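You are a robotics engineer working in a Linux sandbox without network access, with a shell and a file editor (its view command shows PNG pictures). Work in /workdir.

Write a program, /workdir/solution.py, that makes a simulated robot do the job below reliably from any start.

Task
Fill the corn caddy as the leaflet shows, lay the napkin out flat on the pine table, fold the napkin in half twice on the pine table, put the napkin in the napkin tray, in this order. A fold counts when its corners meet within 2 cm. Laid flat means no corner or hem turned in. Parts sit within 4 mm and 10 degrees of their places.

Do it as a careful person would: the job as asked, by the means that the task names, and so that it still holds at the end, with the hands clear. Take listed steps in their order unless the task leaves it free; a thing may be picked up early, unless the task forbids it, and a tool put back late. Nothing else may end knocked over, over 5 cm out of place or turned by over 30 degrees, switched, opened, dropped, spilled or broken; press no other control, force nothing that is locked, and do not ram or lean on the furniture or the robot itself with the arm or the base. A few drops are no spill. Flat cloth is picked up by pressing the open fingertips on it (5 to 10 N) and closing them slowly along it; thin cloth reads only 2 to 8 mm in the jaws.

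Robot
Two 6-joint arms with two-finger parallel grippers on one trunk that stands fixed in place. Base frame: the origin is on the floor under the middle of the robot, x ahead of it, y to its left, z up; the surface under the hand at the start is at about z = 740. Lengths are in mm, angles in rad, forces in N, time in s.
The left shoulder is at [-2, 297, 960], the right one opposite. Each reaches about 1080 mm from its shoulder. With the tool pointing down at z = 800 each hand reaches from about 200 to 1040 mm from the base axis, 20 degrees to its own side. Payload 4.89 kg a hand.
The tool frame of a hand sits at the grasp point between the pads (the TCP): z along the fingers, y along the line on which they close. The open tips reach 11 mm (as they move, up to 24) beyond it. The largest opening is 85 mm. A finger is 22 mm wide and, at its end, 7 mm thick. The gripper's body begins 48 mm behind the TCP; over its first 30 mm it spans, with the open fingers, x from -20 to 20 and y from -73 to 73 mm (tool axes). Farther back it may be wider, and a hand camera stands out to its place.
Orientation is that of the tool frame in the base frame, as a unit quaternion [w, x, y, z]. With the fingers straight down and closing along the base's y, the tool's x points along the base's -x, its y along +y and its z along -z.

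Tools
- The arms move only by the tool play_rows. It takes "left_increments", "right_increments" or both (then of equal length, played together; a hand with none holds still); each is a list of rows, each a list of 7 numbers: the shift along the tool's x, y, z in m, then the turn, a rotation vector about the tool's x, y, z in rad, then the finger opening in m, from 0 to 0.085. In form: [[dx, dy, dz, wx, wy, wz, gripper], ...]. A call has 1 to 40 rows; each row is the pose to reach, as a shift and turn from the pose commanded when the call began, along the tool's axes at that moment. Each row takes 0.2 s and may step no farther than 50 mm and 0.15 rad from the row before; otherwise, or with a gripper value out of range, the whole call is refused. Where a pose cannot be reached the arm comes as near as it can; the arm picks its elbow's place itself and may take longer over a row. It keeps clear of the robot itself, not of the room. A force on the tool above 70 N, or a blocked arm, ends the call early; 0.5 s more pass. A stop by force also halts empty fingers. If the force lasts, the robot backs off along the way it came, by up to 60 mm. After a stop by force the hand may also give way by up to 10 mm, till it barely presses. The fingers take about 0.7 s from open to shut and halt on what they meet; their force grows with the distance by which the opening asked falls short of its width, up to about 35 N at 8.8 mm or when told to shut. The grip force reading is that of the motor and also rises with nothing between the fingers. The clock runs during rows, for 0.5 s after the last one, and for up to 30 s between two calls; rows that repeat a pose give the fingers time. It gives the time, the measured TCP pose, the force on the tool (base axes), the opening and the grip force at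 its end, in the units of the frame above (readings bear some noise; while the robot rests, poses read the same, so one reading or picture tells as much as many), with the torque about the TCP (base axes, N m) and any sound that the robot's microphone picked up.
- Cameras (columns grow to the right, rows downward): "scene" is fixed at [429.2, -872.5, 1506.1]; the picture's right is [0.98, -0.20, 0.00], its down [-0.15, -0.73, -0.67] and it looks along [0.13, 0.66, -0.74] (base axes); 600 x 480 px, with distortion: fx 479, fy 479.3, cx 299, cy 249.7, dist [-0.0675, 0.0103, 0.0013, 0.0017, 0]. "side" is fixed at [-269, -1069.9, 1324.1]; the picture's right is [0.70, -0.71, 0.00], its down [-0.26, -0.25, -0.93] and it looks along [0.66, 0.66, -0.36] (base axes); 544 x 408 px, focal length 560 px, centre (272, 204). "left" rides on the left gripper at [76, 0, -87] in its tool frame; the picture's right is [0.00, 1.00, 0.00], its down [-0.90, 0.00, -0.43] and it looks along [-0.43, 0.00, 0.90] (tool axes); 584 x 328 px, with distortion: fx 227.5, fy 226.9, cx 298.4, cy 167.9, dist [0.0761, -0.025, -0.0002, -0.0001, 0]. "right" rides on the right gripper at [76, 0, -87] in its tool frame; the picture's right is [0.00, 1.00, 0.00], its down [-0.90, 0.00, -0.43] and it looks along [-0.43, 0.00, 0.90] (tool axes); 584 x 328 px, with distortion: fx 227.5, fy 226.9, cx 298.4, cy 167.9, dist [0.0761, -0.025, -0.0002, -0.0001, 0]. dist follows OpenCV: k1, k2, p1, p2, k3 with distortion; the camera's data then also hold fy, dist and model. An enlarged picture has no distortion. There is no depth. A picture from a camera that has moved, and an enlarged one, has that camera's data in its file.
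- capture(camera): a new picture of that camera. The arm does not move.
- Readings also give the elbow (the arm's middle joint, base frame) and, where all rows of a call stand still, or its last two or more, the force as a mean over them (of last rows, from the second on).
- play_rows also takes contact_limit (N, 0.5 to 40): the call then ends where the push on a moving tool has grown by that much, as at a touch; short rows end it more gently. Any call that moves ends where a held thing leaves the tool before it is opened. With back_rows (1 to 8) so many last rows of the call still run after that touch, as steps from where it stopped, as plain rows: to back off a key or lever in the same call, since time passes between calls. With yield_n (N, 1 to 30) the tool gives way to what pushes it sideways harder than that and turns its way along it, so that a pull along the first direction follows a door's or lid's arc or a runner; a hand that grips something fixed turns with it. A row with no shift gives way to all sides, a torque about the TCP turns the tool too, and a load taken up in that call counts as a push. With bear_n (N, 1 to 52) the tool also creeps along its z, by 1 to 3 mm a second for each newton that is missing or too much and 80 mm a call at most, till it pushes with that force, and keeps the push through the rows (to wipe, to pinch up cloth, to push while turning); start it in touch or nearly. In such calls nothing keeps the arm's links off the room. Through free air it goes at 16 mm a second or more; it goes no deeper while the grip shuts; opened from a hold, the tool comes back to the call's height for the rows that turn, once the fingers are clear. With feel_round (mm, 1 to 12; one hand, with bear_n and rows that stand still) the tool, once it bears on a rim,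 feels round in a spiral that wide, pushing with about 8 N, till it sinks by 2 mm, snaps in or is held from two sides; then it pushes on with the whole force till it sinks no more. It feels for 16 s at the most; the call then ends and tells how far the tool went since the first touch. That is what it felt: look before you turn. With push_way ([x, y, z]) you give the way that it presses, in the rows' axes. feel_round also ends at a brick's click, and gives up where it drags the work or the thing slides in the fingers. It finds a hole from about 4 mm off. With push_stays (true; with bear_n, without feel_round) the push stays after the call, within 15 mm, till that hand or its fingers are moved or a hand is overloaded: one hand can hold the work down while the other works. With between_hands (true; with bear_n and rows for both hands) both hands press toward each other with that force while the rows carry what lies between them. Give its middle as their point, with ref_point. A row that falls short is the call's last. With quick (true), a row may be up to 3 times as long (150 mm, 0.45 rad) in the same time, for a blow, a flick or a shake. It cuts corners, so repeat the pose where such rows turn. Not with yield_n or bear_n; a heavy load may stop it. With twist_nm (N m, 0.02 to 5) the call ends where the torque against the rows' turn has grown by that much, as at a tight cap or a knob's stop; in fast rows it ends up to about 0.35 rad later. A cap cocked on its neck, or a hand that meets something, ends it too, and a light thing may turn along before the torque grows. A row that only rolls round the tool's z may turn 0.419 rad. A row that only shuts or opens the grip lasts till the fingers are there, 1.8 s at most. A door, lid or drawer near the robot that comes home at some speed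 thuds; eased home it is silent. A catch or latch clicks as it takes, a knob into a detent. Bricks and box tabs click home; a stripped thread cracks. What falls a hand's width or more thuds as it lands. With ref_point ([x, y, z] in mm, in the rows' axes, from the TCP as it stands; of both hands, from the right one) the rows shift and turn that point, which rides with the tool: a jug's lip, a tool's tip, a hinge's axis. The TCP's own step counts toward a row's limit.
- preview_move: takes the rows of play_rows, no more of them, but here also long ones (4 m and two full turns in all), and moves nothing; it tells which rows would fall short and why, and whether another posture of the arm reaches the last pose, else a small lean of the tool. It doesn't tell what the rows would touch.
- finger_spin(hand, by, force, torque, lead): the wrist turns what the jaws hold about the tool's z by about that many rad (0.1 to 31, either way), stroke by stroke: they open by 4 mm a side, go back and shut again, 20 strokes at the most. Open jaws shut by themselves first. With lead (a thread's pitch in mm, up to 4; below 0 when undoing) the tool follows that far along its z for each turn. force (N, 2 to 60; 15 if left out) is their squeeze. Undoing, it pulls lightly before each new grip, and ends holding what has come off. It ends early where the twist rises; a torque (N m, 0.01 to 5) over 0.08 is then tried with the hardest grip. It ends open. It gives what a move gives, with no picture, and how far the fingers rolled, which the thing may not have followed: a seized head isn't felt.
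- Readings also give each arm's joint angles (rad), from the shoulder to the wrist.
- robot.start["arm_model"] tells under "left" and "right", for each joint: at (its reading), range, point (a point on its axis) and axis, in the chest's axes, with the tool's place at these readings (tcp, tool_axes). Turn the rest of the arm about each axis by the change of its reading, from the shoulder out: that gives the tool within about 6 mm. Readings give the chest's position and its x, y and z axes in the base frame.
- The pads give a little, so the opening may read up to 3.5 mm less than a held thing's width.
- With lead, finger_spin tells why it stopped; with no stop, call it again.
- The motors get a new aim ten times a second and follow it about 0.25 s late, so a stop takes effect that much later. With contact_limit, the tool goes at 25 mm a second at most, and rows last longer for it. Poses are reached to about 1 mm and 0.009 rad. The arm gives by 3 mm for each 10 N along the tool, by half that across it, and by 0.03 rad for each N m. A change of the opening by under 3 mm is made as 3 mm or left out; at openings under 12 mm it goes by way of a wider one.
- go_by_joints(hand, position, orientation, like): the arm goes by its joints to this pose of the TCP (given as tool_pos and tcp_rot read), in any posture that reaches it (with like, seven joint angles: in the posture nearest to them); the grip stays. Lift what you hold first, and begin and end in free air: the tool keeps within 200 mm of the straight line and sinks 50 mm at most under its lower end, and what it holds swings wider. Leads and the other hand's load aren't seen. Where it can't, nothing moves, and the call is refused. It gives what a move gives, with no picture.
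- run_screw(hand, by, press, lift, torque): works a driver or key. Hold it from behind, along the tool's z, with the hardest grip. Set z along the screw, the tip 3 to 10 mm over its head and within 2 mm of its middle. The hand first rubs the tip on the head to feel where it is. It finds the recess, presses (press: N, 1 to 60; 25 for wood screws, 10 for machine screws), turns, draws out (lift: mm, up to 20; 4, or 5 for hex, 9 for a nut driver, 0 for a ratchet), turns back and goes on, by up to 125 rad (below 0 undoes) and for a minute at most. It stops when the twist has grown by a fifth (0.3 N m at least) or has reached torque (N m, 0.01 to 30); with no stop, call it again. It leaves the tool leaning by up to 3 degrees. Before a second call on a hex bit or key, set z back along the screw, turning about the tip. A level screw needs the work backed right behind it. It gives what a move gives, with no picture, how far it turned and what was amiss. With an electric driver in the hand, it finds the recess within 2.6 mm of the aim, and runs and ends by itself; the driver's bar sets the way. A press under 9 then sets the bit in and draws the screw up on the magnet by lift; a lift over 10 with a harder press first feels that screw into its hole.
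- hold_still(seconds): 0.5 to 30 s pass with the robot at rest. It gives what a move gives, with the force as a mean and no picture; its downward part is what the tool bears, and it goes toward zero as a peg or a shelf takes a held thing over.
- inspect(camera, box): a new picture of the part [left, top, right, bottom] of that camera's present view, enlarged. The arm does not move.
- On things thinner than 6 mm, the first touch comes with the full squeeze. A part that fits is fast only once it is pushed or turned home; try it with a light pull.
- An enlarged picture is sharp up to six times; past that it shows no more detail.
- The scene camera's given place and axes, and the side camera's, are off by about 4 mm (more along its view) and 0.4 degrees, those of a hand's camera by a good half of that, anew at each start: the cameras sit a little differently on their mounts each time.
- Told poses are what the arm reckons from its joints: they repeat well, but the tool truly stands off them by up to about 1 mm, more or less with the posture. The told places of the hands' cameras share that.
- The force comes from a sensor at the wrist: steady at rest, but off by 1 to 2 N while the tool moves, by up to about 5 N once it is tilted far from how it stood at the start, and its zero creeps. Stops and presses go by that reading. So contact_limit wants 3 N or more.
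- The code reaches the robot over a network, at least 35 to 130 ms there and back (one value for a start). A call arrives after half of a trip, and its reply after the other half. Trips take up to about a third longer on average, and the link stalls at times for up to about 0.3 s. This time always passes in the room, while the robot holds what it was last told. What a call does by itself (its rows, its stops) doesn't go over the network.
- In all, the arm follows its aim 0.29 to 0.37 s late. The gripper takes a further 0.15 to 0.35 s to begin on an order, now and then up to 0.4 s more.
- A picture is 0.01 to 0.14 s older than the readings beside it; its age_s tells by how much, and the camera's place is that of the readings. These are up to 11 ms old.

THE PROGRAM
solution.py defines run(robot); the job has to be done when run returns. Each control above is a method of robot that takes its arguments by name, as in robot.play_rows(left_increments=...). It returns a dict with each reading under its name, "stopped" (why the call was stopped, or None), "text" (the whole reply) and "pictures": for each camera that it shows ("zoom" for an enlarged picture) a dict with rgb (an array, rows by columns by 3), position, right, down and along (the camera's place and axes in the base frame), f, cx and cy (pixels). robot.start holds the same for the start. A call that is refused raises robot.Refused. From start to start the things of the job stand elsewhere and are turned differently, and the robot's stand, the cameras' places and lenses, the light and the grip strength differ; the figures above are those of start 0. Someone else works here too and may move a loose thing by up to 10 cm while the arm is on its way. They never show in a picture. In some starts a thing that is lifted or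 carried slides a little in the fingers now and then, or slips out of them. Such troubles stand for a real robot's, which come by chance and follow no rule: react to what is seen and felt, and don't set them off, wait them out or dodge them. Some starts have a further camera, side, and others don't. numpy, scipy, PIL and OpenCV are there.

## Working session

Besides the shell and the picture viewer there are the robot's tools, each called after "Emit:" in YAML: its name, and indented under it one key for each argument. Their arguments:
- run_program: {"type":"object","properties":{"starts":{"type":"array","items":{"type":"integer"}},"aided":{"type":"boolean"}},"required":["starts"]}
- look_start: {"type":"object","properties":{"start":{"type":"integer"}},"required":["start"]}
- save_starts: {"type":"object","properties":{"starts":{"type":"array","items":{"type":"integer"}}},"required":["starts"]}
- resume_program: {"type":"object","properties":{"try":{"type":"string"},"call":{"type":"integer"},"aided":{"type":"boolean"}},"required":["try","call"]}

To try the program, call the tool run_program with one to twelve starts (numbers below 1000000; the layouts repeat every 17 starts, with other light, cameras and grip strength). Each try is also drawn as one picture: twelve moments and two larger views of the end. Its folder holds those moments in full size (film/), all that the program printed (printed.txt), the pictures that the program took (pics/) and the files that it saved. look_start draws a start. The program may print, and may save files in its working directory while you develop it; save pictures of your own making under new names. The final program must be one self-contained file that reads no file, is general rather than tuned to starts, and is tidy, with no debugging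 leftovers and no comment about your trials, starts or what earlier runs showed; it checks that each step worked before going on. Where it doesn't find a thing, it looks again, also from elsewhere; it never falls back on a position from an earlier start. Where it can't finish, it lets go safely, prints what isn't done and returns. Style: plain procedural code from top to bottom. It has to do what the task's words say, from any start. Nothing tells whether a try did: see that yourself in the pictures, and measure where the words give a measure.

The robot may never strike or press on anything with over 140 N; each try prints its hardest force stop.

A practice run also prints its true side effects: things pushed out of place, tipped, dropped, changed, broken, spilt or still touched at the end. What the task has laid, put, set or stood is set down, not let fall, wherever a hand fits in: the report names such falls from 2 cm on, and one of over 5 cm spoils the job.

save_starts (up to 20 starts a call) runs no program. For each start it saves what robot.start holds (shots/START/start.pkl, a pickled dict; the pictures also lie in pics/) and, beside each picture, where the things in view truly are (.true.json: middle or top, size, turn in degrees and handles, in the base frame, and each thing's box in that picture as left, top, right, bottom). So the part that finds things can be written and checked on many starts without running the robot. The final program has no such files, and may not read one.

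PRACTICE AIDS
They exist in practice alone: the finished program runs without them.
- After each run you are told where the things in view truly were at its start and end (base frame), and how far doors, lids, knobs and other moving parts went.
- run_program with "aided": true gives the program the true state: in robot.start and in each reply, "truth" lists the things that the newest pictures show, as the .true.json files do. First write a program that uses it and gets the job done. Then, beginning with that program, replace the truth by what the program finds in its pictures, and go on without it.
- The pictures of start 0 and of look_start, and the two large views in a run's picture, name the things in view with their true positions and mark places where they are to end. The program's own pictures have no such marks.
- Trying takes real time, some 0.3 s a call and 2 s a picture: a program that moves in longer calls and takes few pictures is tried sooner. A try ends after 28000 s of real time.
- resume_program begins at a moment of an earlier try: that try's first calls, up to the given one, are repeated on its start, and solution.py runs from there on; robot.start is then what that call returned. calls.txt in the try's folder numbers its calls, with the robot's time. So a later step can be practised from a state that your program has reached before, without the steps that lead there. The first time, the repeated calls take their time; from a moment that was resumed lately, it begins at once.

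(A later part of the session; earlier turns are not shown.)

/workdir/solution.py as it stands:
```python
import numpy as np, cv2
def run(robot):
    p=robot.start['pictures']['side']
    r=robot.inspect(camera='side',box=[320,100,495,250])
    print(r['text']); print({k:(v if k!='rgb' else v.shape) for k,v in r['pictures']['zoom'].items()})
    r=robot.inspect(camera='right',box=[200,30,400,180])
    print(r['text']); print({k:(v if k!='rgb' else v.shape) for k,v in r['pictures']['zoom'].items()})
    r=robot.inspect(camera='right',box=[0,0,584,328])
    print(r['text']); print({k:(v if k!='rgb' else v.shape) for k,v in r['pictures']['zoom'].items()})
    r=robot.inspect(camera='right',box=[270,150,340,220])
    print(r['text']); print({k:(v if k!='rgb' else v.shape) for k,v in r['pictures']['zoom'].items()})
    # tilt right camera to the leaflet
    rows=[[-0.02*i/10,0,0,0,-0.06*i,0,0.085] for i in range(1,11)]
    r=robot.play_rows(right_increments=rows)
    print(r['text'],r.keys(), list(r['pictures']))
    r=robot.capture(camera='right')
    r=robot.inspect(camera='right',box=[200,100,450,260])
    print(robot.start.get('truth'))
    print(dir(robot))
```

```bash
cd /workdir; ls -R runs; cat runs/002_start0/printed.txt | cut -c1-900 | head -60; cat runs/002_start0/calls.txt;  python3 -c "
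import json,glob
for i in range(11,17):
    d={}
    for c in ['scene','right','left','side']:
        for t in json.load(open(f'shots/{i}/pics/000_{c}.true.json'))['things']:
            k=(t['name'],tuple(t.get('centre',t.get('top'))))
            d[k]=t
    print('---',i)
    s=''
    for k,t in sorted(d.items()):
        if t['name']=='napkin': s+=' napkin %s top %s'%([int(x) for x in k[1]],t['top_z'])
        elif t['name']=='napkin tray' and 'top' in t: continue
        else: s+=' | %s %s y%s t%s'%(t['name'].replace(' shaker','').replace('butter ','').replace('corn ',''),[int(x) for x in k[1]],t.get('yaw'),t.get('tilt'))
    print(s)
"
```

```text
runs:
002_start0

runs/002_start0:
calls.txt
film
film.png
pics
printed.txt
solution.py

runs/002_start0/film:
00_0s.png
01_0s.png
02_0s.png
03_0s.png
04_0s.png
05_0s.png
06_3s.png
07_3s.png
08_3s.png
09_3s.png
10_3s.png
11_3s.png

runs/002_start0/pics:
000_left.json
000_left.png
000_right.json
000_right.png
000_scene.json
000_scene.png
000_side.json
000_side.png
001_zoom.json
001_zoom.png
002_zoom.json
002_zoom.png
003_zoom.json
003_zoom.png
004_zoom.json
004_zoom.png
006_right.json
006_right.png
007_zoom.json
007_zoom.png
2.72 times; it has an f, cx and cy of its own
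{'position': array([ -269. , -1069.9,  1324.1]), 'right': array([ 0.7022, -0.712 ,  0.    ]), 'down': array([-0.2555, -0.252 , -0.9334]), 'along': array([ 0.6646,  0.6554, -0.3588]), 'f': 1524.5, 'cx': -96.6, 'cy': 282.9, 'age_s': 0.092, 'rgb': (408, 544, 3)}
2.22 times; it has an f, cx and cy of its own
{'position': array([ 375. , -414.1, 1166.4]), 'right': array([1.2e-03, 1.0e+00, 1.0e-04]), 'down': array([ 0.9025, -0.0011,  0.4307]), 'along': array([ 4.307e-01, -5.000e-04, -9.025e-01]), 'f': 505.9, 'cx': 288.5, 'cy': 300.2, 'age_s': 0.093, 'rgb': (327, 584, 3)}
1.03 times; it has an f, cx and cy of its own
{'position': array([ 375. , -414.1, 1166.4]), 'right': array([0.0012, 1.    , 0.    ]), 'down': array([ 0.9025, -0.001 ,  0.4307]), 'along': array([ 4.307e-01, -5.000e-04, -9.025e-01]), 'f': 233.5, 'cx': 298.5, 'cy': 167.2, 'age_s': 0.073, 'rgb': (327, 584, 3)}
4.68 times; it has an f, cx and cy of its own
{'position': array([ 375. , -414.1, 1166.4]), 'right': array([0.0011, 1.    , 0.    ]), 'down': array([ 0.9025, -0.001 ,  0.4307]), 'along': array([ 4.307e-01, -5.000e-04, -9.025e-01]), 'f': 1064.0, 'cx': 261.3, 'cy': 83.7, 'age_s': 0.074, 'rgb': (327, 584, 3)}
clock: 3.1
left_tool_pos: [599.4, -0.0, 1000.8]
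left_tcp_rot: [0.0, 0.0, 1.0, 0.0]
left_force: [-0.3, 0.0, 0.1]
left_ft_torque: [-0.01, -0.04, 0.01]
left_width: 85.3
left_gripper_force: 0.2
left_joint angles: [0.464, 0.464, 0.0, 1.356, 1.822, 1.571, 0.464]
left_elbow: [226.9, 328.1, 1339.9]
right_tool_pos: [470.2, -414.3, 1080.2]
right_tcp_rot: [0.295, -0.001, 0.956, -0.003]
right_force: [-0.1, 0.8, 0.5]
right_ft_torque: [-0.12, 0.03, -0.07]
right_width: 85.3
right_gripper_force: 0.1
right_joint angles: [-0.487, -0.567, 0.0, 2.37, 2.349, 1.309, -0.414]
right_elbow: [-138.9, -306.9, 1318.1]
right joints allow a turn about the tool's z of: [3.316, -2.618]
chest position: [0.1, 0.1, 959.9]
chest axes: [[1.0, 0.0, 0.0], [0.0, 1.0, 0.0], [0.0, 0.0, 1.0]] dict_keys(['stopped', 'text', 'clock', 'left_tool_pos', 'left_tcp_rot', 'left_force', 'left_ft_torque', 'left_width', 'left_gripper_force', 'left_joint angles', 'left_elbow', 'right_tool_pos', 'right_tcp_rot', 'right_force', 'right_ft_torque', 'right_width', 'right_gripper_force', 'right_joint angles', 'right_elbow', "right joints allow a turn about the tool's z of", 'chest position', 'chest axes', 'truth', 'pictures']) []
[{'name': 'corn caddy', 'centre': [457.0, -394.0, 756.0], 'size': [200.0, 140.0, 32.0], 'yaw': -80.0, 'tilt': 0, 'foot_top_z': [740.0, 772.0]}, {'name': 'salt shaker', 'centre': [637.0, -401.0, 784.0], 'size': [34.0, 34.0, 65.0], 'yaw': -165.0, 'tilt': 0, 'foot_top_z': [752.0, 817.0]}, {'name': 'chili shaker', 'centre': [744.0, -370.0, 772.0], 'size': [34.0, 34.0, 65.0], 'yaw': 136.0, 'tilt': 0, 'foot_top_z': [740.0, 805.0]}, {'name': 'lavender shaker', 'centre': [703.0, -433.0, 784.0], 'size': [34.0, 34.0, 65.0], 'yaw': -21.0, 'tilt': 0, 'foot_top_z': [752.0, 817.0]}, {'name': 'butter cup', 'centre': [595.0, -543.0, 760.0], 'size': [50.0, 50.0, 40.0], 'yaw':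 -45.0, 'tilt': 0, 'foot_top_z': [740.0, 780.0]}, {'name': 'butter cup lid', 'centre': [684.0, -265.0, 764.0], 'size': [50.0, 50.0, 25.0], 'yaw': 136.0, 'tilt': 0, 'foot_top_z': [752.0, 777.0]}, {'name': 'corn holder', 'centre': [783
['Refused', '__class__', '__delattr__', '__dict__', '__dir__', '__doc__', '__eq__', '__firstlineno__', '__format__', '__ge__', '__getattr__', '__getattribute__', '__getstate__', '__gt__', '__hash__', '__init__', '__init_subclass__', '__le__', '__lt__', '__module__', '__ne__', '__new__', '__reduce__', '__reduce_ex__', '__repr__', '__setattr__', '__sizeof__', '__static_attributes__', '__str__', '__subclasshook__', '__weakref__', '_answer', '_n', 'start']
1 0.1 s inspect
2 0.2 s inspect
3 0.2 s inspect
4 0.3 s inspect
5 3.1 s play_rows
6 3.2 s capture
7 3.3 s inspect
--- 11
 | blue t-shirt [588, -816, 768] yNone tNone | cup [464, -509, 760] y149.0 t0 | cup lid [447, -366, 764] y-73.0 t0 | caddy leaflet [808, -222, 873] y-86.0 t0 | chili [612, -430, 757] y89.0 t90 | caddy [318, -331, 756] y-94.0 t0 | holder [520, -413, 761] y-135.0 t90 | holder [664, -298, 749] y21.0 t90 | lavender [621, -239, 772] y-121.0 t0 napkin [439, 38, 761] top 807.0 | pine table [598, -190, 740] y90.0 tNone | salt [531, -254, 784] y-120.0 t0 | seasoning board [491, -327, 758] y-92.0 t0
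--- 12
 | cup [673, -515, 772] y60.0 t0 | cup lid [759, -394, 752] y-75.0 t0 | chili [747, -326, 772] y-155.0 t0 | caddy [443, -436, 756] y-91.0 t0 | holder [549, -490, 749] y-2.0 t90 | holder [703, -448, 761] y104.0 t90 | lavender [649, -314, 784] y10.0 t0 napkin [639, -51, 761] top 813.0 | napkin tray [537, 252, 755] y-90.0 t0 | pine table [748, -290, 740] y90.0 tNone | salt [755, -520, 772] y-110.0 t0 | seasoning board [643, -420, 758] y-90.0 t0
--- 13
 | cup [673, -355, 760] y153.0 t0 | cup lid [656, -441, 752] y-14.0 t0 | chili [591, -501, 784] y148.0 t0 | caddy [356, -407, 756] y-84.0 t0 | holder [485, -355, 761] y-56.0 t90 | holder [547, -555, 749] y71.0 t90 | lavender [504, -457, 784] y128.0 t0 napkin [518, -53, 762] top 812.0 | napkin tray [436, 259, 755] y-90.0 t0 | pine table [648, -290, 740] y90.0 tNone | salt [560, -371, 784] y-120.0 t0 | seasoning board [527, -409, 758] y-91.0 t0
--- 14
 | cup [564, -353, 772] y122.0 t0 | cup lid [678, -393, 752] y172.0 t0 | caddy leaflet [868, -239, 873] y-90.0 t0 | chili [674, -233, 772] y150.0 t0 | caddy [348, -305, 756] y-85.0 t0 | holder [460, -381, 751] y16.0 t98 | holder [597, -267, 761] y-16.0 t90 | lavender [495, -272, 784] y7.0 t0 napkin [558, 48, 759] top 810.0 | napkin tray [388, 362, 755] y-88.0 t0 | pine table [648, -190, 740] y90.0 tNone | salt [538, -462, 772] y-68.0 t0 | seasoning board [551, -317, 758] y-92.0 t0
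--- 15
 | cup [578, -447, 772] y-101.0 t0 | cup lid [593, -323, 764] y117.0 t0 | chili [639, -541, 772] y-103.0 t0 | caddy [451, -371, 756] y-96.0 t0 | holder [648, -231, 749] y-15.0 t90 | holder [771, -375, 749] y-75.0 t90 | lavender [759, -283, 757] y-85.0 t90 napkin [618, -101, 760] top 807.0 | napkin tray [529, 294, 755] y-106.0 t0 | pine table [748, -240, 740] y90.0 tNone | salt [750, -456, 772] y146.0 t0 | seasoning board [630, -379, 758] y-87.0 t0
--- 16
 | cup [720, -371, 760] y39.0 t0 | cup lid [535, -362, 764] y133.0 t0 | chili [535, -577, 772] y-37.0 t0 | caddy [394, -413, 756] y-86.0 t0 | holder [610, -452, 761] y-175.0 t90 | holder [627, -307, 761] y-101.0 t90 | lavender [566, -461, 784] y82.0 t0 napkin [498, -70, 762] top 816.0 | napkin tray [442, 249, 755] y-85.0 t0 | pine table [698, -290, 740] y90.0 tNone | salt [685, -452, 772] y-47.0 t0 | seasoning board [593, -417, 758] y-92.0 t0
```

View /workdir/runs/002_start0/pics/001_zoom.png

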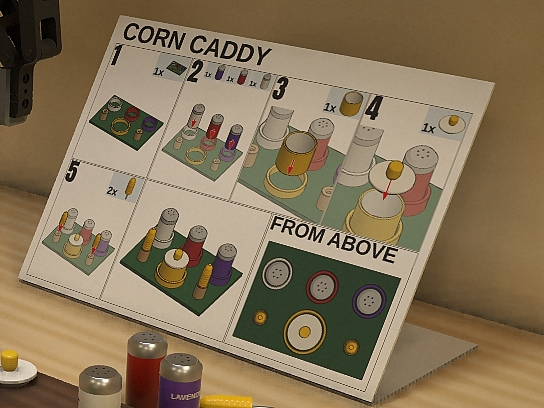

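View /workdir/runs/002_start0/pics/002_zoom.png

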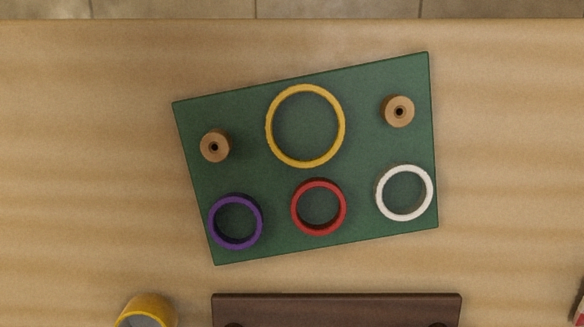

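View /workdir/runs/002_start0/pics/007_zoom.png

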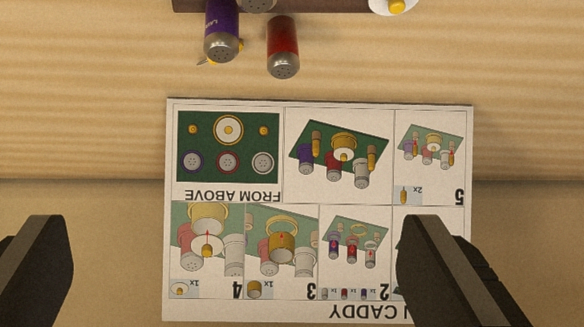

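View /workdir/runs/002_start0/pics/004_zoom.png

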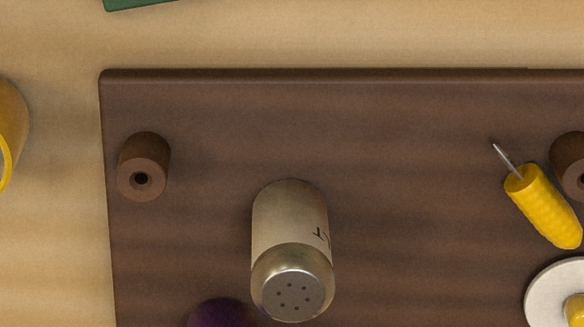

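```bash
mkdir -p /workdir/dev; cd /workdir
cat > dev/base0.py <<'E'
import numpy as np, cv2, time
from scipy.spatial.transform import Rotation as Rot
S={}
def call(name,**k):
    r=getattr(S['robot'],name)(**k)
    if 'left_tool_pos' in r: S['r']=r
    if 'truth' in r: S['truth']=r['truth']
    if r.get('stopped'): print('  stopped:',name,r['stopped'])
    return r
def init(robot):
    S['robot']=robot; S['r']=robot.start; S['truth']=robot.start.get('truth')
    S['grip']={h:min(85,robot.start[h+'_width']) for h in ('left','right')}
    for h in S['grip']:
        if S['grip'][h]<15: S['grip'][h]=0
def pose(h):
    r=S['r']; w,x,y,z=r[h+'_tcp_rot']
    return np.array(r[h+'_tool_pos'],float),Rot.from_quat([x,y,z,w]).as_matrix()
def down(yaw=0,tilt=0,side=0):
    return Rot.from_euler('z',yaw,degrees=True).as_matrix()@np.diag([-1.,1,-1])@Rot.from_euler('y',-tilt,degrees=True).as_matrix()@Rot.from_euler('x',side,degrees=True).as_matrix()
def move(step=40,turn=0.13,nmin=1,**k):
    goals={h:k.pop(h) for h in ('left','right') if h in k}
    plan={};n=nmin
    for h,g in goals.items():
        p0,R0=pose(h); p=p0 if g[0] is None else np.array(g[0],float); R=R0 if len(g)<2 or g[1] is None else g[1]
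        w=Rot.from_matrix(R0.T@R).as_rotvec(); g0=S['grip'][h]; g1=g[2] if len(g)>2 else g0
        plan[h]=(R0.T@(p-p0)/1000,w,g0,g1); S['grip'][h]=g1
        n=max(n,int(np.ceil(np.linalg.norm(p-p0)/step)),int(np.ceil(np.linalg.norm(w)/turn)))
    n=min(n,40)
    for h,(d,w,g0,g1) in plan.items():
        k[h+'_increments']=[[*map(float,d*i/n),*map(float,w*i/n),float(g0+(g1-g0)*i/n)/1000] for i in range(1,n+1)]
    return call('play_rows',**k)
def truth(name):
    return [t for t in S['truth'] if t['name']==name]
def snap(c): return call('capture',camera=c)['pictures'][c]
def zoom(c,box): return call('inspect',camera=c,box=[int(b) for b in box])['pictures']['zoom']
def st(h,tag=''):
    r=S['r']; print(tag,'t',r['clock'],h,r[h+'_tool_pos'],'F',r[h+'_force'],'w',r[h+'_width'],'gf',r[h+'_gripper_force'])
E
cat > dev/e1.py <<'E'
def run(robot):
    init(robot); t0=time.time()
    n=truth('napkin')[0]; c=np.array(n['centre'])
    move(left=([c[0],c[1],900],down()))
    snap('left'); zoom('left',[150,40,450,220])
    p=np.array(n['own_corners'][2]); 
    q=p+(c-p)/np.linalg.norm(c-p)*20
    move(left=([q[0],q[1],790],down(),40)); snap('left')
    r=move(left=([q[0],q[1],745],down()),contact_limit=5); st('left','touch'); print(r['text'][:400])
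    r=move(left=(None,None,0),nmin=10,bear_n=7); st('left','pinch'); print(r['text'][:400])
    snap('left')
    move(left=([600,0,1000],down())); st('left','up'); print(truth('napkin'))
    move(left=([600,0,1300],down())); st('left','up'); 
    snap('side'); print(truth('napkin')); print(time.time()-t0)
    move(right=([550,-420,1080],down(90,65))); st('right')
    snap('right'); print(truth('napkin')); print(time.time()-t0)
E
cat dev/base0.py dev/e1.py > solution.py
```

```text
(no output)
```

Emit:
run_program:
  starts: [0]
  aided: true

```text
start 0: the program ran to its end; ended at 19 s after 13 calls; force stops 0; side effects: none; picture: runs/003_start0/film.png
truly, at the start (base frame, mm): corn caddy middle [457.0, -394.0, 756.0], turned -80.0 degrees; salt shaker middle [637.0, -401.0, 784.0], turned -165.0 degrees; chili shaker middle [744.0, -370.0, 772.0], turned 136.0 degrees; lavender shaker middle [703.0, -433.0, 784.0], turned -21.0 degrees; butter cup middle [595.0, -543.0, 760.0], turned -45.0 degrees; butter cup lid middle [684.0, -265.0, 764.0], turned 136.0 degrees; corn holder middle [783.0, -440.0, 749.0], turned 35.0 degrees; corn holder middle [624.0, -292.0, 761.0], turned 129.0 degrees; napkin middle [598.0, -34.0, 761.0], its own corners [[598.0, -128.0, 741.0], [509.0, -51.0, 741.0], [674.0, 66.0, 742.0], [656.0, -24.0, 777.0]], 22% lying open; pine table top [748.0, -240.0, 740.0], turned 90.0 degrees; napkin tray top [516.0, 309.0, 746.0], turned -96.0 degrees; seasoning board middle [643.0, -370.0, 758.0], turned -90.0 degrees; napkin tray middle [516.0, 309.0, 755.0], turned -96.0 degrees
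truly, at the end (base frame, mm): corn caddy middle [457.0, -394.0, 756.0], turned -80.0 degrees; salt shaker middle [637.0, -401.0, 784.0], turned -165.0 degrees; chili shaker middle [744.0, -370.0, 772.0], turned 136.0 degrees; lavender shaker middle [703.0, -433.0, 784.0], turned -21.0 degrees; butter cup middle [595.0, -543.0, 760.0], turned -45.0 degrees; butter cup lid middle [684.0, -265.0, 764.0], turned 136.0 degrees; corn holder middle [783.0, -440.0, 749.0], turned 35.0 degrees; corn holder middle [624.0, -292.0, 761.0], turned 129.0 degrees; napkin middle [599.0, -34.0, 761.0], its own corners [[598.0, -128.0, 741.0], [509.0, -51.0, 741.0], [675.0, 46.0, 741.0], [656.0, -24.0, 777.0]], 22% lying open; pine table top [748.0, -240.0, 740.0], turned 90.0 degrees; napkin tray top [516.0, 309.0, 746.0], turned -96.0 degrees; seasoning board middle [643.0, -370.0, 758.0], turned -90.0 degrees
  stopped: play_rows stopped in row 2 (left hand): the force on the tool changed by as much as was asked; the commanded pose now lies on the row's line, as far along as the tool got
touch t 5.3 left [662.5, 49.9, 763.7] F [-0.3, -0.3, 1.5] w 40.0 gf 0.1
clock: 5.3
left_tool_pos: [662.5, 49.9, 763.7]
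left_tcp_rot: [0.0, 0.0, 1.0, 0.0]
left_force: [-0.3, -0.3, 1.5]
left_ft_torque: [0.04, -0.05, 0.01]
left_width: 40.0
left_gripper_force: 0.1
left_joint angles: [0.36, 0.778, 0.0, 1.508, 2.286, 1.571, 0.36]
left_elbow: [336.9, 308.1, 1263.0]
right_tool_pos: [450.8, -414.2, 1080.0]
right_tcp_rot: [0.0, 0.0, 1.0, 0.0]
right_force: [0.2, 0.1, 0.0]
right_
pinch t 9.7 left [662.9, 50.3, 765.2] F [-1.3, 0.4, 6.3] w 0.0 gf 28.1
clock: 9.7
left_tool_pos: [662.9, 50.3, 765.2]
left_tcp_rot: [0.003, 0.0, 1.0, 0.001]
left_force: [-1.3, 0.4, 6.3]
left_mean force: [-0.41, 1.04, 6.69]
left_ft_torque: [0.03, 0.05, 0.0]
left_width: 0.0
left_gripper_force: 28.1
left_joint angles: [0.361, 0.777, 0.0, 1.51, 2.288, 1.574, 0.36]
left_elbow: [335.9, 308.2, 1262.8]
right_tool_pos: [450.6, -414.2, 1080.1]
right_tcp_rot: [0.0, 0.0, 1.0, 0.
up t 12.1 left [600.5, 1.0, 996.8] F [-0.4, -0.1, -0.2] w 0.0 gf 28.6
[{'name': 'napkin', 'centre': [599.0, -34.0, 761.0], 'corners': [[542.0, -142.0, 755.0], [658.0, -109.0, 745.0], [652.0, 98.0, 744.0], [577.0, 66.0, 741.0]], 'top_z': 803.0, 'own_corners': [[598.0, -128.0, 741.0], [509.0, -51.0, 741.0], [675.0, 46.0, 741.0], [656.0, -24.0, 777.0]], 'lies_open': 0.22}]
up t 14.6 left [600.5, -2.2, 1301.2] F [-0.9, 0.1, -0.4] w 0.0 gf 27.5
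[{'name': 'napkin', 'centre': [599.0, -34.0, 761.0], 'corners': [[542.0, -142.0, 755.0], [658.0, -109.0, 745.0], [652.0, 98.0, 744.0], [577.0, 66.0, 741.0]], 'top_z': 803.0, 'own_corners': [[598.0, -128.0, 741.0], [509.0, -51.0, 741.0], [675.0, 46.0, 741.0], [656.0, -24.0, 777.0]], 'lies_open': 0.22}]
66.42743492126465
 t 18.5 right [550.2, -419.8, 1079.5] F [3.2, 3.9, 3.2] w 85.3 gf 0.2
[{'name': 'napkin', 'centre': [599.0, -34.0, 761.0], 'corners': [[542.0, -142.0, 755.0], [658.0, -109.0, 745.0], [652.0, 98.0, 744.0], [577.0, 66.0, 741.0]], 'top_z': 803.0, 'own_corners': [[598.0, -128.0, 741.0], [509.0, -51.0, 741.0], [675.0, 46.0, 741.0], [656.0, -24.0, 777.0]], 'lies_open': 0.22}]
74.1980607509613
```

```bash
cd /workdir; d=$(ls -d runs/*|tail -1); cat $d/printed.txt | cut -c1-600; cat $d/calls.txt; ls $d/pics
```

```text
  stopped: play_rows stopped in row 2 (left hand): the force on the tool changed by as much as was asked; the commanded pose now lies on the row's line, as far along as the tool got
touch t 5.3 left [662.5, 49.9, 763.7] F [-0.3, -0.3, 1.5] w 40.0 gf 0.1
clock: 5.3
left_tool_pos: [662.5, 49.9, 763.7]
left_tcp_rot: [0.0, 0.0, 1.0, 0.0]
left_force: [-0.3, -0.3, 1.5]
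left_ft_torque: [0.04, -0.05, 0.01]
left_width: 40.0
left_gripper_force: 0.1
left_joint angles: [0.36, 0.778, 0.0, 1.508, 2.286, 1.571, 0.36]
left_elbow: [336.9, 308.1, 1263.0]
right_tool_pos: [450.8, -414.2, 1080.0]
right_tcp_rot: [0.0, 0.0, 1.0, 0.0]
right_force: [0.2, 0.1, 0.0]
right_
pinch t 9.7 left [662.9, 50.3, 765.2] F [-1.3, 0.4, 6.3] w 0.0 gf 28.1
clock: 9.7
left_tool_pos: [662.9, 50.3, 765.2]
left_tcp_rot: [0.003, 0.0, 1.0, 0.001]
left_force: [-1.3, 0.4, 6.3]
left_mean force: [-0.41, 1.04, 6.69]
left_ft_torque: [0.03, 0.05, 0.0]
left_width: 0.0
left_gripper_force: 28.1
left_joint angles: [0.361, 0.777, 0.0, 1.51, 2.288, 1.574, 0.36]
left_elbow: [335.9, 308.2, 1262.8]
right_tool_pos: [450.6, -414.2, 1080.1]
right_tcp_rot: [0.0, 0.0, 1.0, 0.
up t 12.1 left [600.5, 1.0, 996.8] F [-0.4, -0.1, -0.2] w 0.0 gf 28.6
[{'name': 'napkin', 'centre': [599.0, -34.0, 761.0], 'corners': [[542.0, -142.0, 755.0], [658.0, -109.0, 745.0], [652.0, 98.0, 744.0], [577.0, 66.0, 741.0]], 'top_z': 803.0, 'own_corners': [[598.0, -128.0, 741.0], [509.0, -51.0, 741.0], [675.0, 46.0, 741.0], [656.0, -24.0, 777.0]], 'lies_open': 0.22}]
up t 14.6 left [600.5, -2.2, 1301.2] F [-0.9, 0.1, -0.4] w 0.0 gf 27.5
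[{'name': 'napkin', 'centre': [599.0, -34.0, 761.0], 'corners': [[542.0, -142.0, 755.0], [658.0, -109.0, 745.0], [652.0, 98.0, 744.0], [577.0, 66.0, 741.0]], 'top_z': 803.0, 'own_corners': [[598.0, -128.0, 741.0], [509.0, -51.0, 741.0], [675.0, 46.0, 741.0], [656.0, -24.0, 777.0]], 'lies_open': 0.22}]
66.42743492126465
 t 18.5 right [550.2, -419.8, 1079.5] F [3.2, 3.9, 3.2] w 85.3 gf 0.2
[{'name': 'napkin', 'centre': [599.0, -34.0, 761.0], 'corners': [[542.0, -142.0, 755.0], [658.0, -109.0, 745.0], [652.0, 98.0, 744.0], [577.0, 66.0, 741.0]], 'top_z': 803.0, 'own_corners': [[598.0, -128.0, 741.0], [509.0, -51.0, 741.0], [675.0, 46.0, 741.0], [656.0, -24.0, 777.0]], 'lies_open': 0.22}]
74.1980607509613
1 1.4 s play_rows
2 1.4 s capture
3 1.6 s inspect
4 3.1 s play_rows
5 3.2 s capture
6 5.3 s play_rows
7 9.7 s play_rows
8 9.9 s capture
9 12.1 s play_rows
10 14.6 s play_rows
11 14.7 s capture
12 18.5 s play_rows
13 18.6 s capture
000_left.json
000_left.png
000_right.json
000_right.png
000_scene.json
000_scene.png
000_side.json
000_side.png
002_left.json
002_left.png
003_zoom.json
003_zoom.png
005_left.json
005_left.png
009_left.json
009_left.png
013_side.json
013_side.png
016_right.json
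016_right.png
```

```bash
cd /workdir; cat > dev/mont.py <<'E'
import sys,cv2,numpy as np,glob
def mont(files,cols,out,w=None,label=True):
    ims=[]
    for f in files:
        im=cv2.imread(f) if isinstance(f,str) else f.copy()
        if w: im=cv2.resize(im,(w,int(im.shape[0]*w/im.shape[1])),interpolation=cv2.INTER_AREA if w<im.shape[1] else cv2.INTER_CUBIC)
        if isinstance(f,str) and label: cv2.putText(im,(f.split('/')[-3] if f.count('/')>=2 else '')+' '+f.split('/')[-1][:-4],(3,14),0,0.45,(255,255,0),1)
        ims.append(im)
    W=max(i.shape[1] for i in ims); rows=[]
    for r in range(0,len(ims),cols):
        row=ims[r:r+cols]; H=max(i.shape[0] for i in row); R=np.zeros((H,W*cols,3),np.uint8)
        for j,i in enumerate(row): R[:i.shape[0],j*W:j*W+i.shape[1]]=i
        rows.append(R)
    cv2.imwrite(out,np.vstack(rows))
if __name__=='__main__':
    mont(sys.argv[3:],int(sys.argv[1]),'/workdir/v/m.png',int(sys.argv[2]) or None)
E
python3 dev/mont.py 2 0 runs/003_start0/pics/{003_zoom,005_left,009_left,016_right}.png
```

```text
(no output)
```

View /workdir/v/m.png

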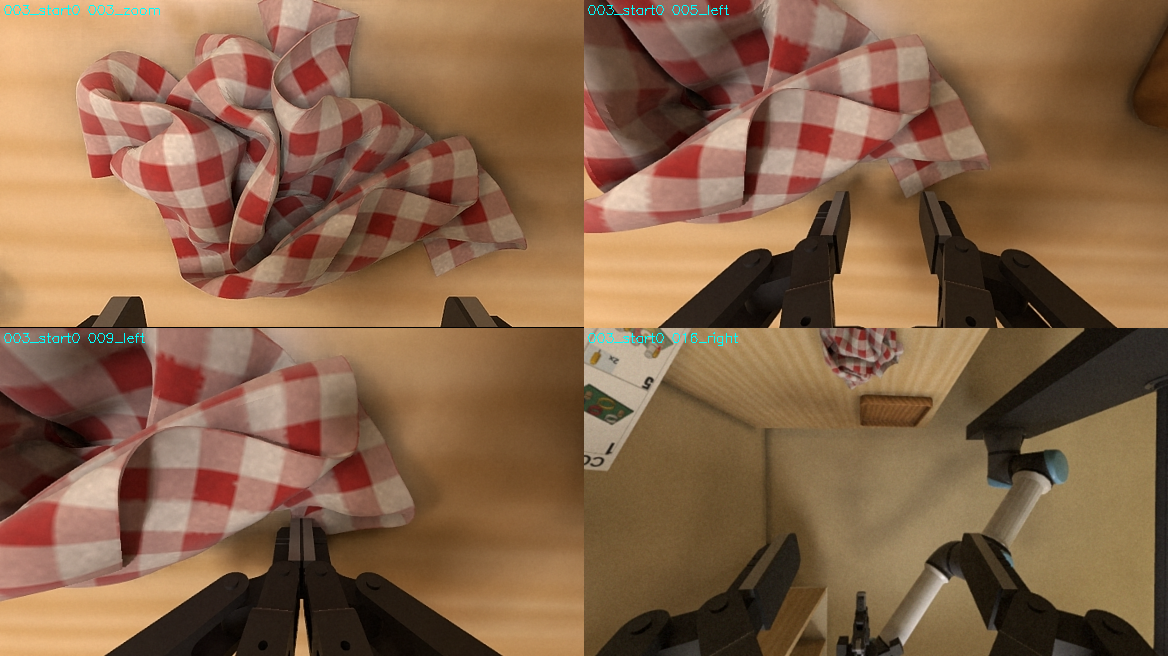

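```bash
cd /workdir; cat > dev/e2.py <<'E'
def nap():
    n=truth('napkin')
    if n: print('   nap',n[0]['centre'],n[0]['own_corners'],n[0]['lies_open'])
def run(robot):
    init(robot); t0=time.time()
    n=truth('napkin')[0]; c=np.array(n['centre'])
    oc=np.array(n['own_corners']); p=oc[np.argmax(oc[:,2])]
    q=p+(c-p)/np.linalg.norm(c-p)*25
    move(left=([q[0],q[1],840],down(),50),right=([550,-420,1080],down(90,75)))
    r=move(left=([q[0],q[1],745],down()),contact_limit=5); st('left','touch')
    r=move(left=(None,None,0),nmin=6,bear_n=7); st('left','pinch'); print(time.time()-t0)
    move(left=([600,0,1250],down())); st('left','up'); print(time.time()-t0)
    snap('right'); nap(); print(time.time()-t0)
    snap('side'); nap(); print(time.time()-t0)
    snap('left')
E
cat dev/base0.py dev/e2.py > solution.py
```

```text
(no output)
```

Emit:
run_program:
  starts: [0,1,2,3]
  aided: true

```text
start 0: the program ran to its end; ended at 15 s after 7 calls; force stops 0; side effects: supper napkin is still touched; picture: runs/004_start0/film.png
truly, at the start (base frame, mm): corn caddy middle [457.0, -394.0, 756.0], turned -80.0 degrees; salt shaker middle [637.0, -401.0, 784.0], turned -165.0 degrees; chili shaker middle [744.0, -370.0, 772.0], turned 136.0 degrees; lavender shaker middle [703.0, -433.0, 784.0], turned -21.0 degrees; butter cup middle [595.0, -543.0, 760.0], turned -45.0 degrees; butter cup lid middle [684.0, -265.0, 764.0], turned 136.0 degrees; corn holder middle [783.0, -440.0, 749.0], turned 35.0 degrees; corn holder middle [624.0, -292.0, 761.0], turned 129.0 degrees; napkin middle [598.0, -34.0, 761.0], its own corners [[598.0, -128.0, 741.0], [509.0, -51.0, 741.0], [674.0, 66.0, 742.0], [656.0, -24.0, 777.0]], 22% lying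 open; pine table top [748.0, -240.0, 740.0], turned 90.0 degrees; napkin tray top [516.0, 309.0, 746.0], turned -96.0 degrees; seasoning board middle [643.0, -370.0, 758.0], turned -90.0 degrees; napkin tray middle [516.0, 309.0, 755.0], turned -96.0 degrees
truly, at the end (base frame, mm): corn caddy middle [457.0, -394.0, 756.0], turned -80.0 degrees; salt shaker middle [637.0, -401.0, 784.0], turned -165.0 degrees; chili shaker middle [744.0, -370.0, 772.0], turned 136.0 degrees; lavender shaker middle [703.0, -433.0, 784.0], turned -21.0 degrees; butter cup middle [595.0, -543.0, 760.0], turned -45.0 degrees; butter cup lid middle [684.0, -265.0, 764.0], turned 136.0 degrees; corn holder middle [783.0, -440.0, 749.0], turned 35.0 degrees; corn holder middle [624.0, -292.0, 761.0], turned 129.0 degrees; napkin middle [606.0, 1.0, 1123.0], its own corners [[661.0, 0.0, 985.0], [585.0, 38.0, 949.0], [563.0, 27.0, 1049.0], [620.0, 1.0, 1262.0]], 10% lying open; pine table top [748.0, -240.0, 740.0], turned 90.0 degrees; napkin tray top [516.0, 309.0, 746.0], turned -96.0 degrees; seasoning board middle [643.0, -370.0, 758.0], turned -90.0 degrees
  stopped: play_rows stopped in row 3 (left hand): the force on the tool changed by as much as was asked; the commanded pose now lies on the row's line, as far along as the tool got
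touch t 8.4 left [633.4, -28.9, 764.8] F [-0.1, 0.6, 2.8] w 50.4 gf 0.1
pinch t 11.8 left [633.5, -28.7, 768.2] F [-0.9, -1.1, 6.7] w 2.8 gf 35.0
75.1602942943573
up t 15.2 left [601.8, -0.5, 1246.5] F [-0.4, -0.3, -0.2] w 2.8 gf 34.7
120.86010956764221
   nap [606.0, 1.0, 1122.0] [[662.0, -4.0, 985.0], [587.0, 36.0, 949.0], [564.0, 30.0, 1050.0], [620.0, 1.0, 1262.0]] 0.1
123.88727164268494
   nap [606.0, 1.0, 1123.0] [[662.0, -2.0, 985.0], [586.0, 37.0, 949.0], [563.0, 28.0, 1049.0], [620.0, 1.0, 1262.0]] 0.1
125.63068771362305

start 1: the program ran to its end; ended at 19 s after 7 calls; force stops 0; side effects: supper napkin is still touched; picture: runs/004_start1/film.png
truly, at the start (base frame, mm): corn caddy middle [504.0, -323.0, 756.0], turned -90.0 degrees; salt shaker middle [671.0, -564.0, 757.0], turned 8.0 degrees; chili shaker middle [660.0, -464.0, 757.0], turned 171.0 degrees; lavender shaker middle [765.0, -459.0, 772.0], turned 2.0 degrees; butter cup middle [634.0, -326.0, 772.0], turned -105.0 degrees; butter cup lid middle [827.0, -289.0, 752.0], turned 101.0 degrees; corn holder middle [737.0, -273.0, 761.0], turned -146.0 degrees; corn holder middle [754.0, -222.0, 749.0], turned 2.0 degrees; napkin middle [686.0, 20.0, 762.0], its own corners [[660.0, -83.0, 741.0], [605.0, 23.0, 742.0], [780.0, 108.0, 741.0], [678.0, 28.0, 777.0]], 21% lying open; pine table top [798.0, -190.0, 740.0], turned 90.0 degrees; napkin tray top [548.0, 330.0, 746.0], turned -98.0 degrees; seasoning board middle [672.0, -307.0, 758.0], turned -90.0 degrees; napkin tray middle [548.0, 330.0, 755.0], turned -98.0 degrees
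truly, at the end (base frame, mm): corn caddy middle [504.0, -323.0, 756.0], turned -90.0 degrees; salt shaker middle [671.0, -564.0, 757.0], turned 8.0 degrees; chili shaker middle [660.0, -464.0, 757.0], turned 171.0 degrees; lavender shaker middle [765.0, -459.0, 772.0], turned 2.0 degrees; butter cup middle [634.0, -326.0, 772.0], turned -105.0 degrees; butter cup lid middle [827.0, -289.0, 752.0], turned 101.0 degrees; corn holder middle [737.0, -273.0, 761.0], turned -146.0 degrees; corn holder middle [754.0, -222.0, 749.0], turned 2.0 degrees; napkin middle [600.0, -3.0, 1182.0], its own corners [[531.0, -39.0, 1042.0], [533.0, -26.0, 1135.0], [574.0, -3.0, 1090.0], [596.0, -1.0, 1233.0]], 11% lying open; pine table top [798.0, -190.0, 740.0], turned 90.0 degrees; napkin tray top [548.0, 330.0, 746.0], turned -98.0 degrees; seasoning board middle [672.0, -307.0, 758.0], turned -90.0 degrees
  stopped: play_rows stopped in row 3 (left hand): the force on the tool changed by as much as was asked; the commanded pose now lies on the row's line, as far along as the tool got
touch t 8.0 left [689.3, 17.8, 762.3] F [0.2, 0.1, 1.7] w 50.4 gf 0.3
pinch t 15.7 left [689.5, 18.3, 765.5] F [1.0, -0.9, 5.4] w 2.8 gf 17.7
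112.44624018669128
up t 19.2 left [602.1, -2.2, 1246.6] F [-0.5, 0.2, 0.2] w 2.8 gf 18.4
156.41812872886658
   nap [600.0, -3.0, 1182.0] [[528.0, -39.0, 1043.0], [533.0, -26.0, 1135.0], [574.0, -2.0, 1089.0], [596.0, -1.0, 1232.0]] 0.11
158.52469086647034
   nap [600.0, -3.0, 1182.0] [[528.0, -39.0, 1043.0], [533.0, -26.0, 1135.0], [574.0, -2.0, 1089.0], [596.0, -1.0, 1232.0]] 0.11
160.31982398033142

start 2: the program ran to its end; ended at 15 s after 7 calls; force stops 0; side effects: supper napkin is still touched; picture: runs/004_start2/film.png
truly, at the start (base frame, mm): corn caddy middle [462.0, -391.0, 756.0], turned -82.0 degrees; salt shaker middle [621.0, -593.0, 772.0], turned 46.0 degrees; chili shaker middle [593.0, -480.0, 784.0], turned 62.0 degrees; lavender shaker middle [707.0, -560.0, 772.0], turned 18.0 degrees; butter cup middle [605.0, -403.0, 772.0], turned 66.0 degrees; butter cup lid middle [683.0, -328.0, 764.0], turned -88.0 degrees; corn holder middle [699.0, -492.0, 761.0], turned 121.0 degrees; corn holder middle [553.0, -552.0, 749.0], turned -88.0 degrees; napkin middle [646.0, -129.0, 761.0], its own corners [[636.0, -254.0, 741.0], [584.0, -163.0, 741.0], [700.0, -27.0, 742.0], [650.0, -105.0, 784.0]], 22% lying open; pine table top [748.0, -290.0, 740.0], turned 90.0 degrees; napkin tray top [514.0, 229.0, 746.0], turned -94.0 degrees; seasoning board middle [643.0, -420.0, 758.0], turned -90.0 degrees; napkin tray middle [514.0, 229.0, 755.0], turned -94.0 degrees
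truly, at the end (base frame, mm): corn caddy middle [462.0, -391.0, 756.0], turned -82.0 degrees; salt shaker middle [621.0, -593.0, 772.0], turned 46.0 degrees; chili shaker middle [593.0, -480.0, 784.0], turned 62.0 degrees; lavender shaker middle [707.0, -560.0, 772.0], turned 18.0 degrees; butter cup middle [605.0, -403.0, 772.0], turned 66.0 degrees; butter cup lid middle [683.0, -328.0, 764.0], turned -88.0 degrees; corn holder middle [699.0, -492.0, 761.0], turned 121.0 degrees; corn holder middle [553.0, -552.0, 749.0], turned -88.0 degrees; napkin middle [587.0, -4.0, 1194.0], its own corners [[532.0, -60.0, 1086.0], [514.0, -15.0, 1139.0], [551.0, 0.0, 1124.0], [602.0, -1.0, 1235.0]], 12% lying open; pine table top [748.0, -290.0, 740.0], turned 90.0 degrees; napkin tray top [514.0, 229.0, 746.0], turned -94.0 degrees; seasoning board middle [643.0, -420.0, 758.0], turned -90.0 degrees
  stopped: play_rows stopped in row 3 (left hand): the force on the tool changed by as much as was asked; the commanded pose now lies on the row's line, as far along as the tool got
touch t 8.2 left [648.1, -124.1, 763.6] F [0.4, 0.3, 2.4] w 50.4 gf 0.1
pinch t 11.1 left [647.7, -123.5, 768.3] F [1.4, -0.9, 8.0] w 6.9 gf 21.8
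67.9126329421997
up t 14.5 left [600.0, -2.2, 1246.5] F [0.9, -0.2, -0.1] w 4.3 gf 12.6
114.18456053733826
   nap [587.0, -4.0, 1194.0] [[536.0, -63.0, 1087.0], [516.0, -16.0, 1139.0], [553.0, -1.0, 1124.0], [602.0, -1.0, 1235.0]] 0.12
117.41963505744934
   nap [586.0, -4.0, 1194.0] [[532.0, -60.0, 1087.0], [514.0, -15.0, 1139.0], [552.0, 0.0, 1124.0], [602.0, -1.0, 1235.0]] 0.12
119.6924204826355

start 3: the program ran to its end; ended at 16 s after 7 calls; force stops 0; side effects: supper napkin is still touched; picture: runs/004_start3/film.png
truly, at the start (base frame, mm): corn caddy middle [456.0, -397.0, 756.0], turned -91.0 degrees; salt shaker middle [674.0, -576.0, 757.0], turned 177.0 degrees; chili shaker middle [750.0, -474.0, 772.0], turned -11.0 degrees; lavender shaker middle [596.0, -561.0, 772.0], turned 15.0 degrees; butter cup middle [702.0, -383.0, 772.0], turned 4.0 degrees; butter cup lid middle [598.0, -371.0, 764.0], turned -93.0 degrees; corn holder middle [666.0, -323.0, 761.0], turned 38.0 degrees; corn holder middle [633.0, -320.0, 761.0], turned -23.0 degrees; napkin middle [586.0, -90.0, 761.0], its own corners [[578.0, -178.0, 741.0], [508.0, -97.0, 741.0], [652.0, 10.0, 741.0], [605.0, -73.0, 793.0]], 22% lying open; pine table top [748.0, -290.0, 740.0], turned 90.0 degrees; napkin tray top [521.0, 263.0, 746.0], turned -92.0 degrees; napkin tray middle [521.0, 263.0, 755.0], turned -92.0 degrees; seasoning board middle [632.0, -408.0, 758.0], turned -93.0 degrees
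truly, at the end (base frame, mm): corn caddy middle [456.0, -397.0, 756.0], turned -91.0 degrees; salt shaker middle [674.0, -576.0, 757.0], turned 177.0 degrees; chili shaker middle [750.0, -474.0, 772.0], turned -11.0 degrees; lavender shaker middle [596.0, -561.0, 772.0], turned 15.0 degrees; butter cup middle [702.0, -383.0, 772.0], turned 4.0 degrees; butter cup lid middle [598.0, -371.0, 764.0], turned -93.0 degrees; corn holder middle [666.0, -323.0, 761.0], turned 38.0 degrees; corn holder middle [633.0, -320.0, 761.0], turned -23.0 degrees; napkin middle [606.0, -4.0, 1166.0], its own corners [[606.0, -21.0, 965.0], [540.0, -52.0, 1122.0], [537.0, 30.0, 1125.0], [618.0, 1.0, 1252.0]], 12% lying open; pine table top [748.0, -290.0, 740.0], turned 90.0 degrees; napkin tray top [521.0, 263.0, 746.0], turned -92.0 degrees; seasoning board middle [632.0, -408.0, 758.0], turned -93.0 degrees
  stopped: play_rows stopped in row 3 (left hand): the force on the tool changed by as much as was asked; the commanded pose now lies on the row's line, as far along as the tool got
touch t 8.7 left [593.2, -83.8, 762.9] F [0.0, -0.6, 1.3] w 49.7 gf 0.2
pinch t 12.5 left [593.8, -83.3, 766.6] F [-0.2, -2.2, 6.8] w 2.9 gf 27.0
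86.07045698165894
up t 15.8 left [601.8, -0.5, 1246.3] F [0.4, -0.2, -1.0] w 2.9 gf 27.5
133.02212023735046
   nap [605.0, -4.0, 1166.0] [[601.0, -14.0, 965.0], [541.0, -52.0, 1122.0], [536.0, 30.0, 1124.0], [618.0, 1.0, 1252.0]] 0.11
135.86563777923584
   nap [605.0, -4.0, 1166.0] [[603.0, -17.0, 965.0], [541.0, -51.0, 1122.0], [537.0, 31.0, 1125.0], [618.0, 1.0, 1252.0]] 0.11
137.52179980278015
```

```bash
cd /workdir; ls -ld --time-style=full-iso runs/*; python3 dev/mont.py 3 0 $(for d in $(ls -d runs/*|tail -4); do ls $d/pics/*.png | tail -3; done)
```

```text
drwxr-xr-x 4 agent agent 4096 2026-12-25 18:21:57.743969948 +0000 runs/002_start0
drwxr-xr-x 4 agent agent 4096 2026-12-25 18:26:19.307980981 +0000 runs/003_start0
drwxr-xr-x 4 agent agent 4096 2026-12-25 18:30:37.171991857 +0000 runs/004_start0
drwxr-xr-x 4 agent agent 4096 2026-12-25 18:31:06.239993083 +0000 runs/004_start1
drwxr-xr-x 4 agent agent 4096 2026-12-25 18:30:32.843991674 +0000 runs/004_start2
drwxr-xr-x 4 agent agent 4096 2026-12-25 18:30:51.763992472 +0000 runs/004_start3
```

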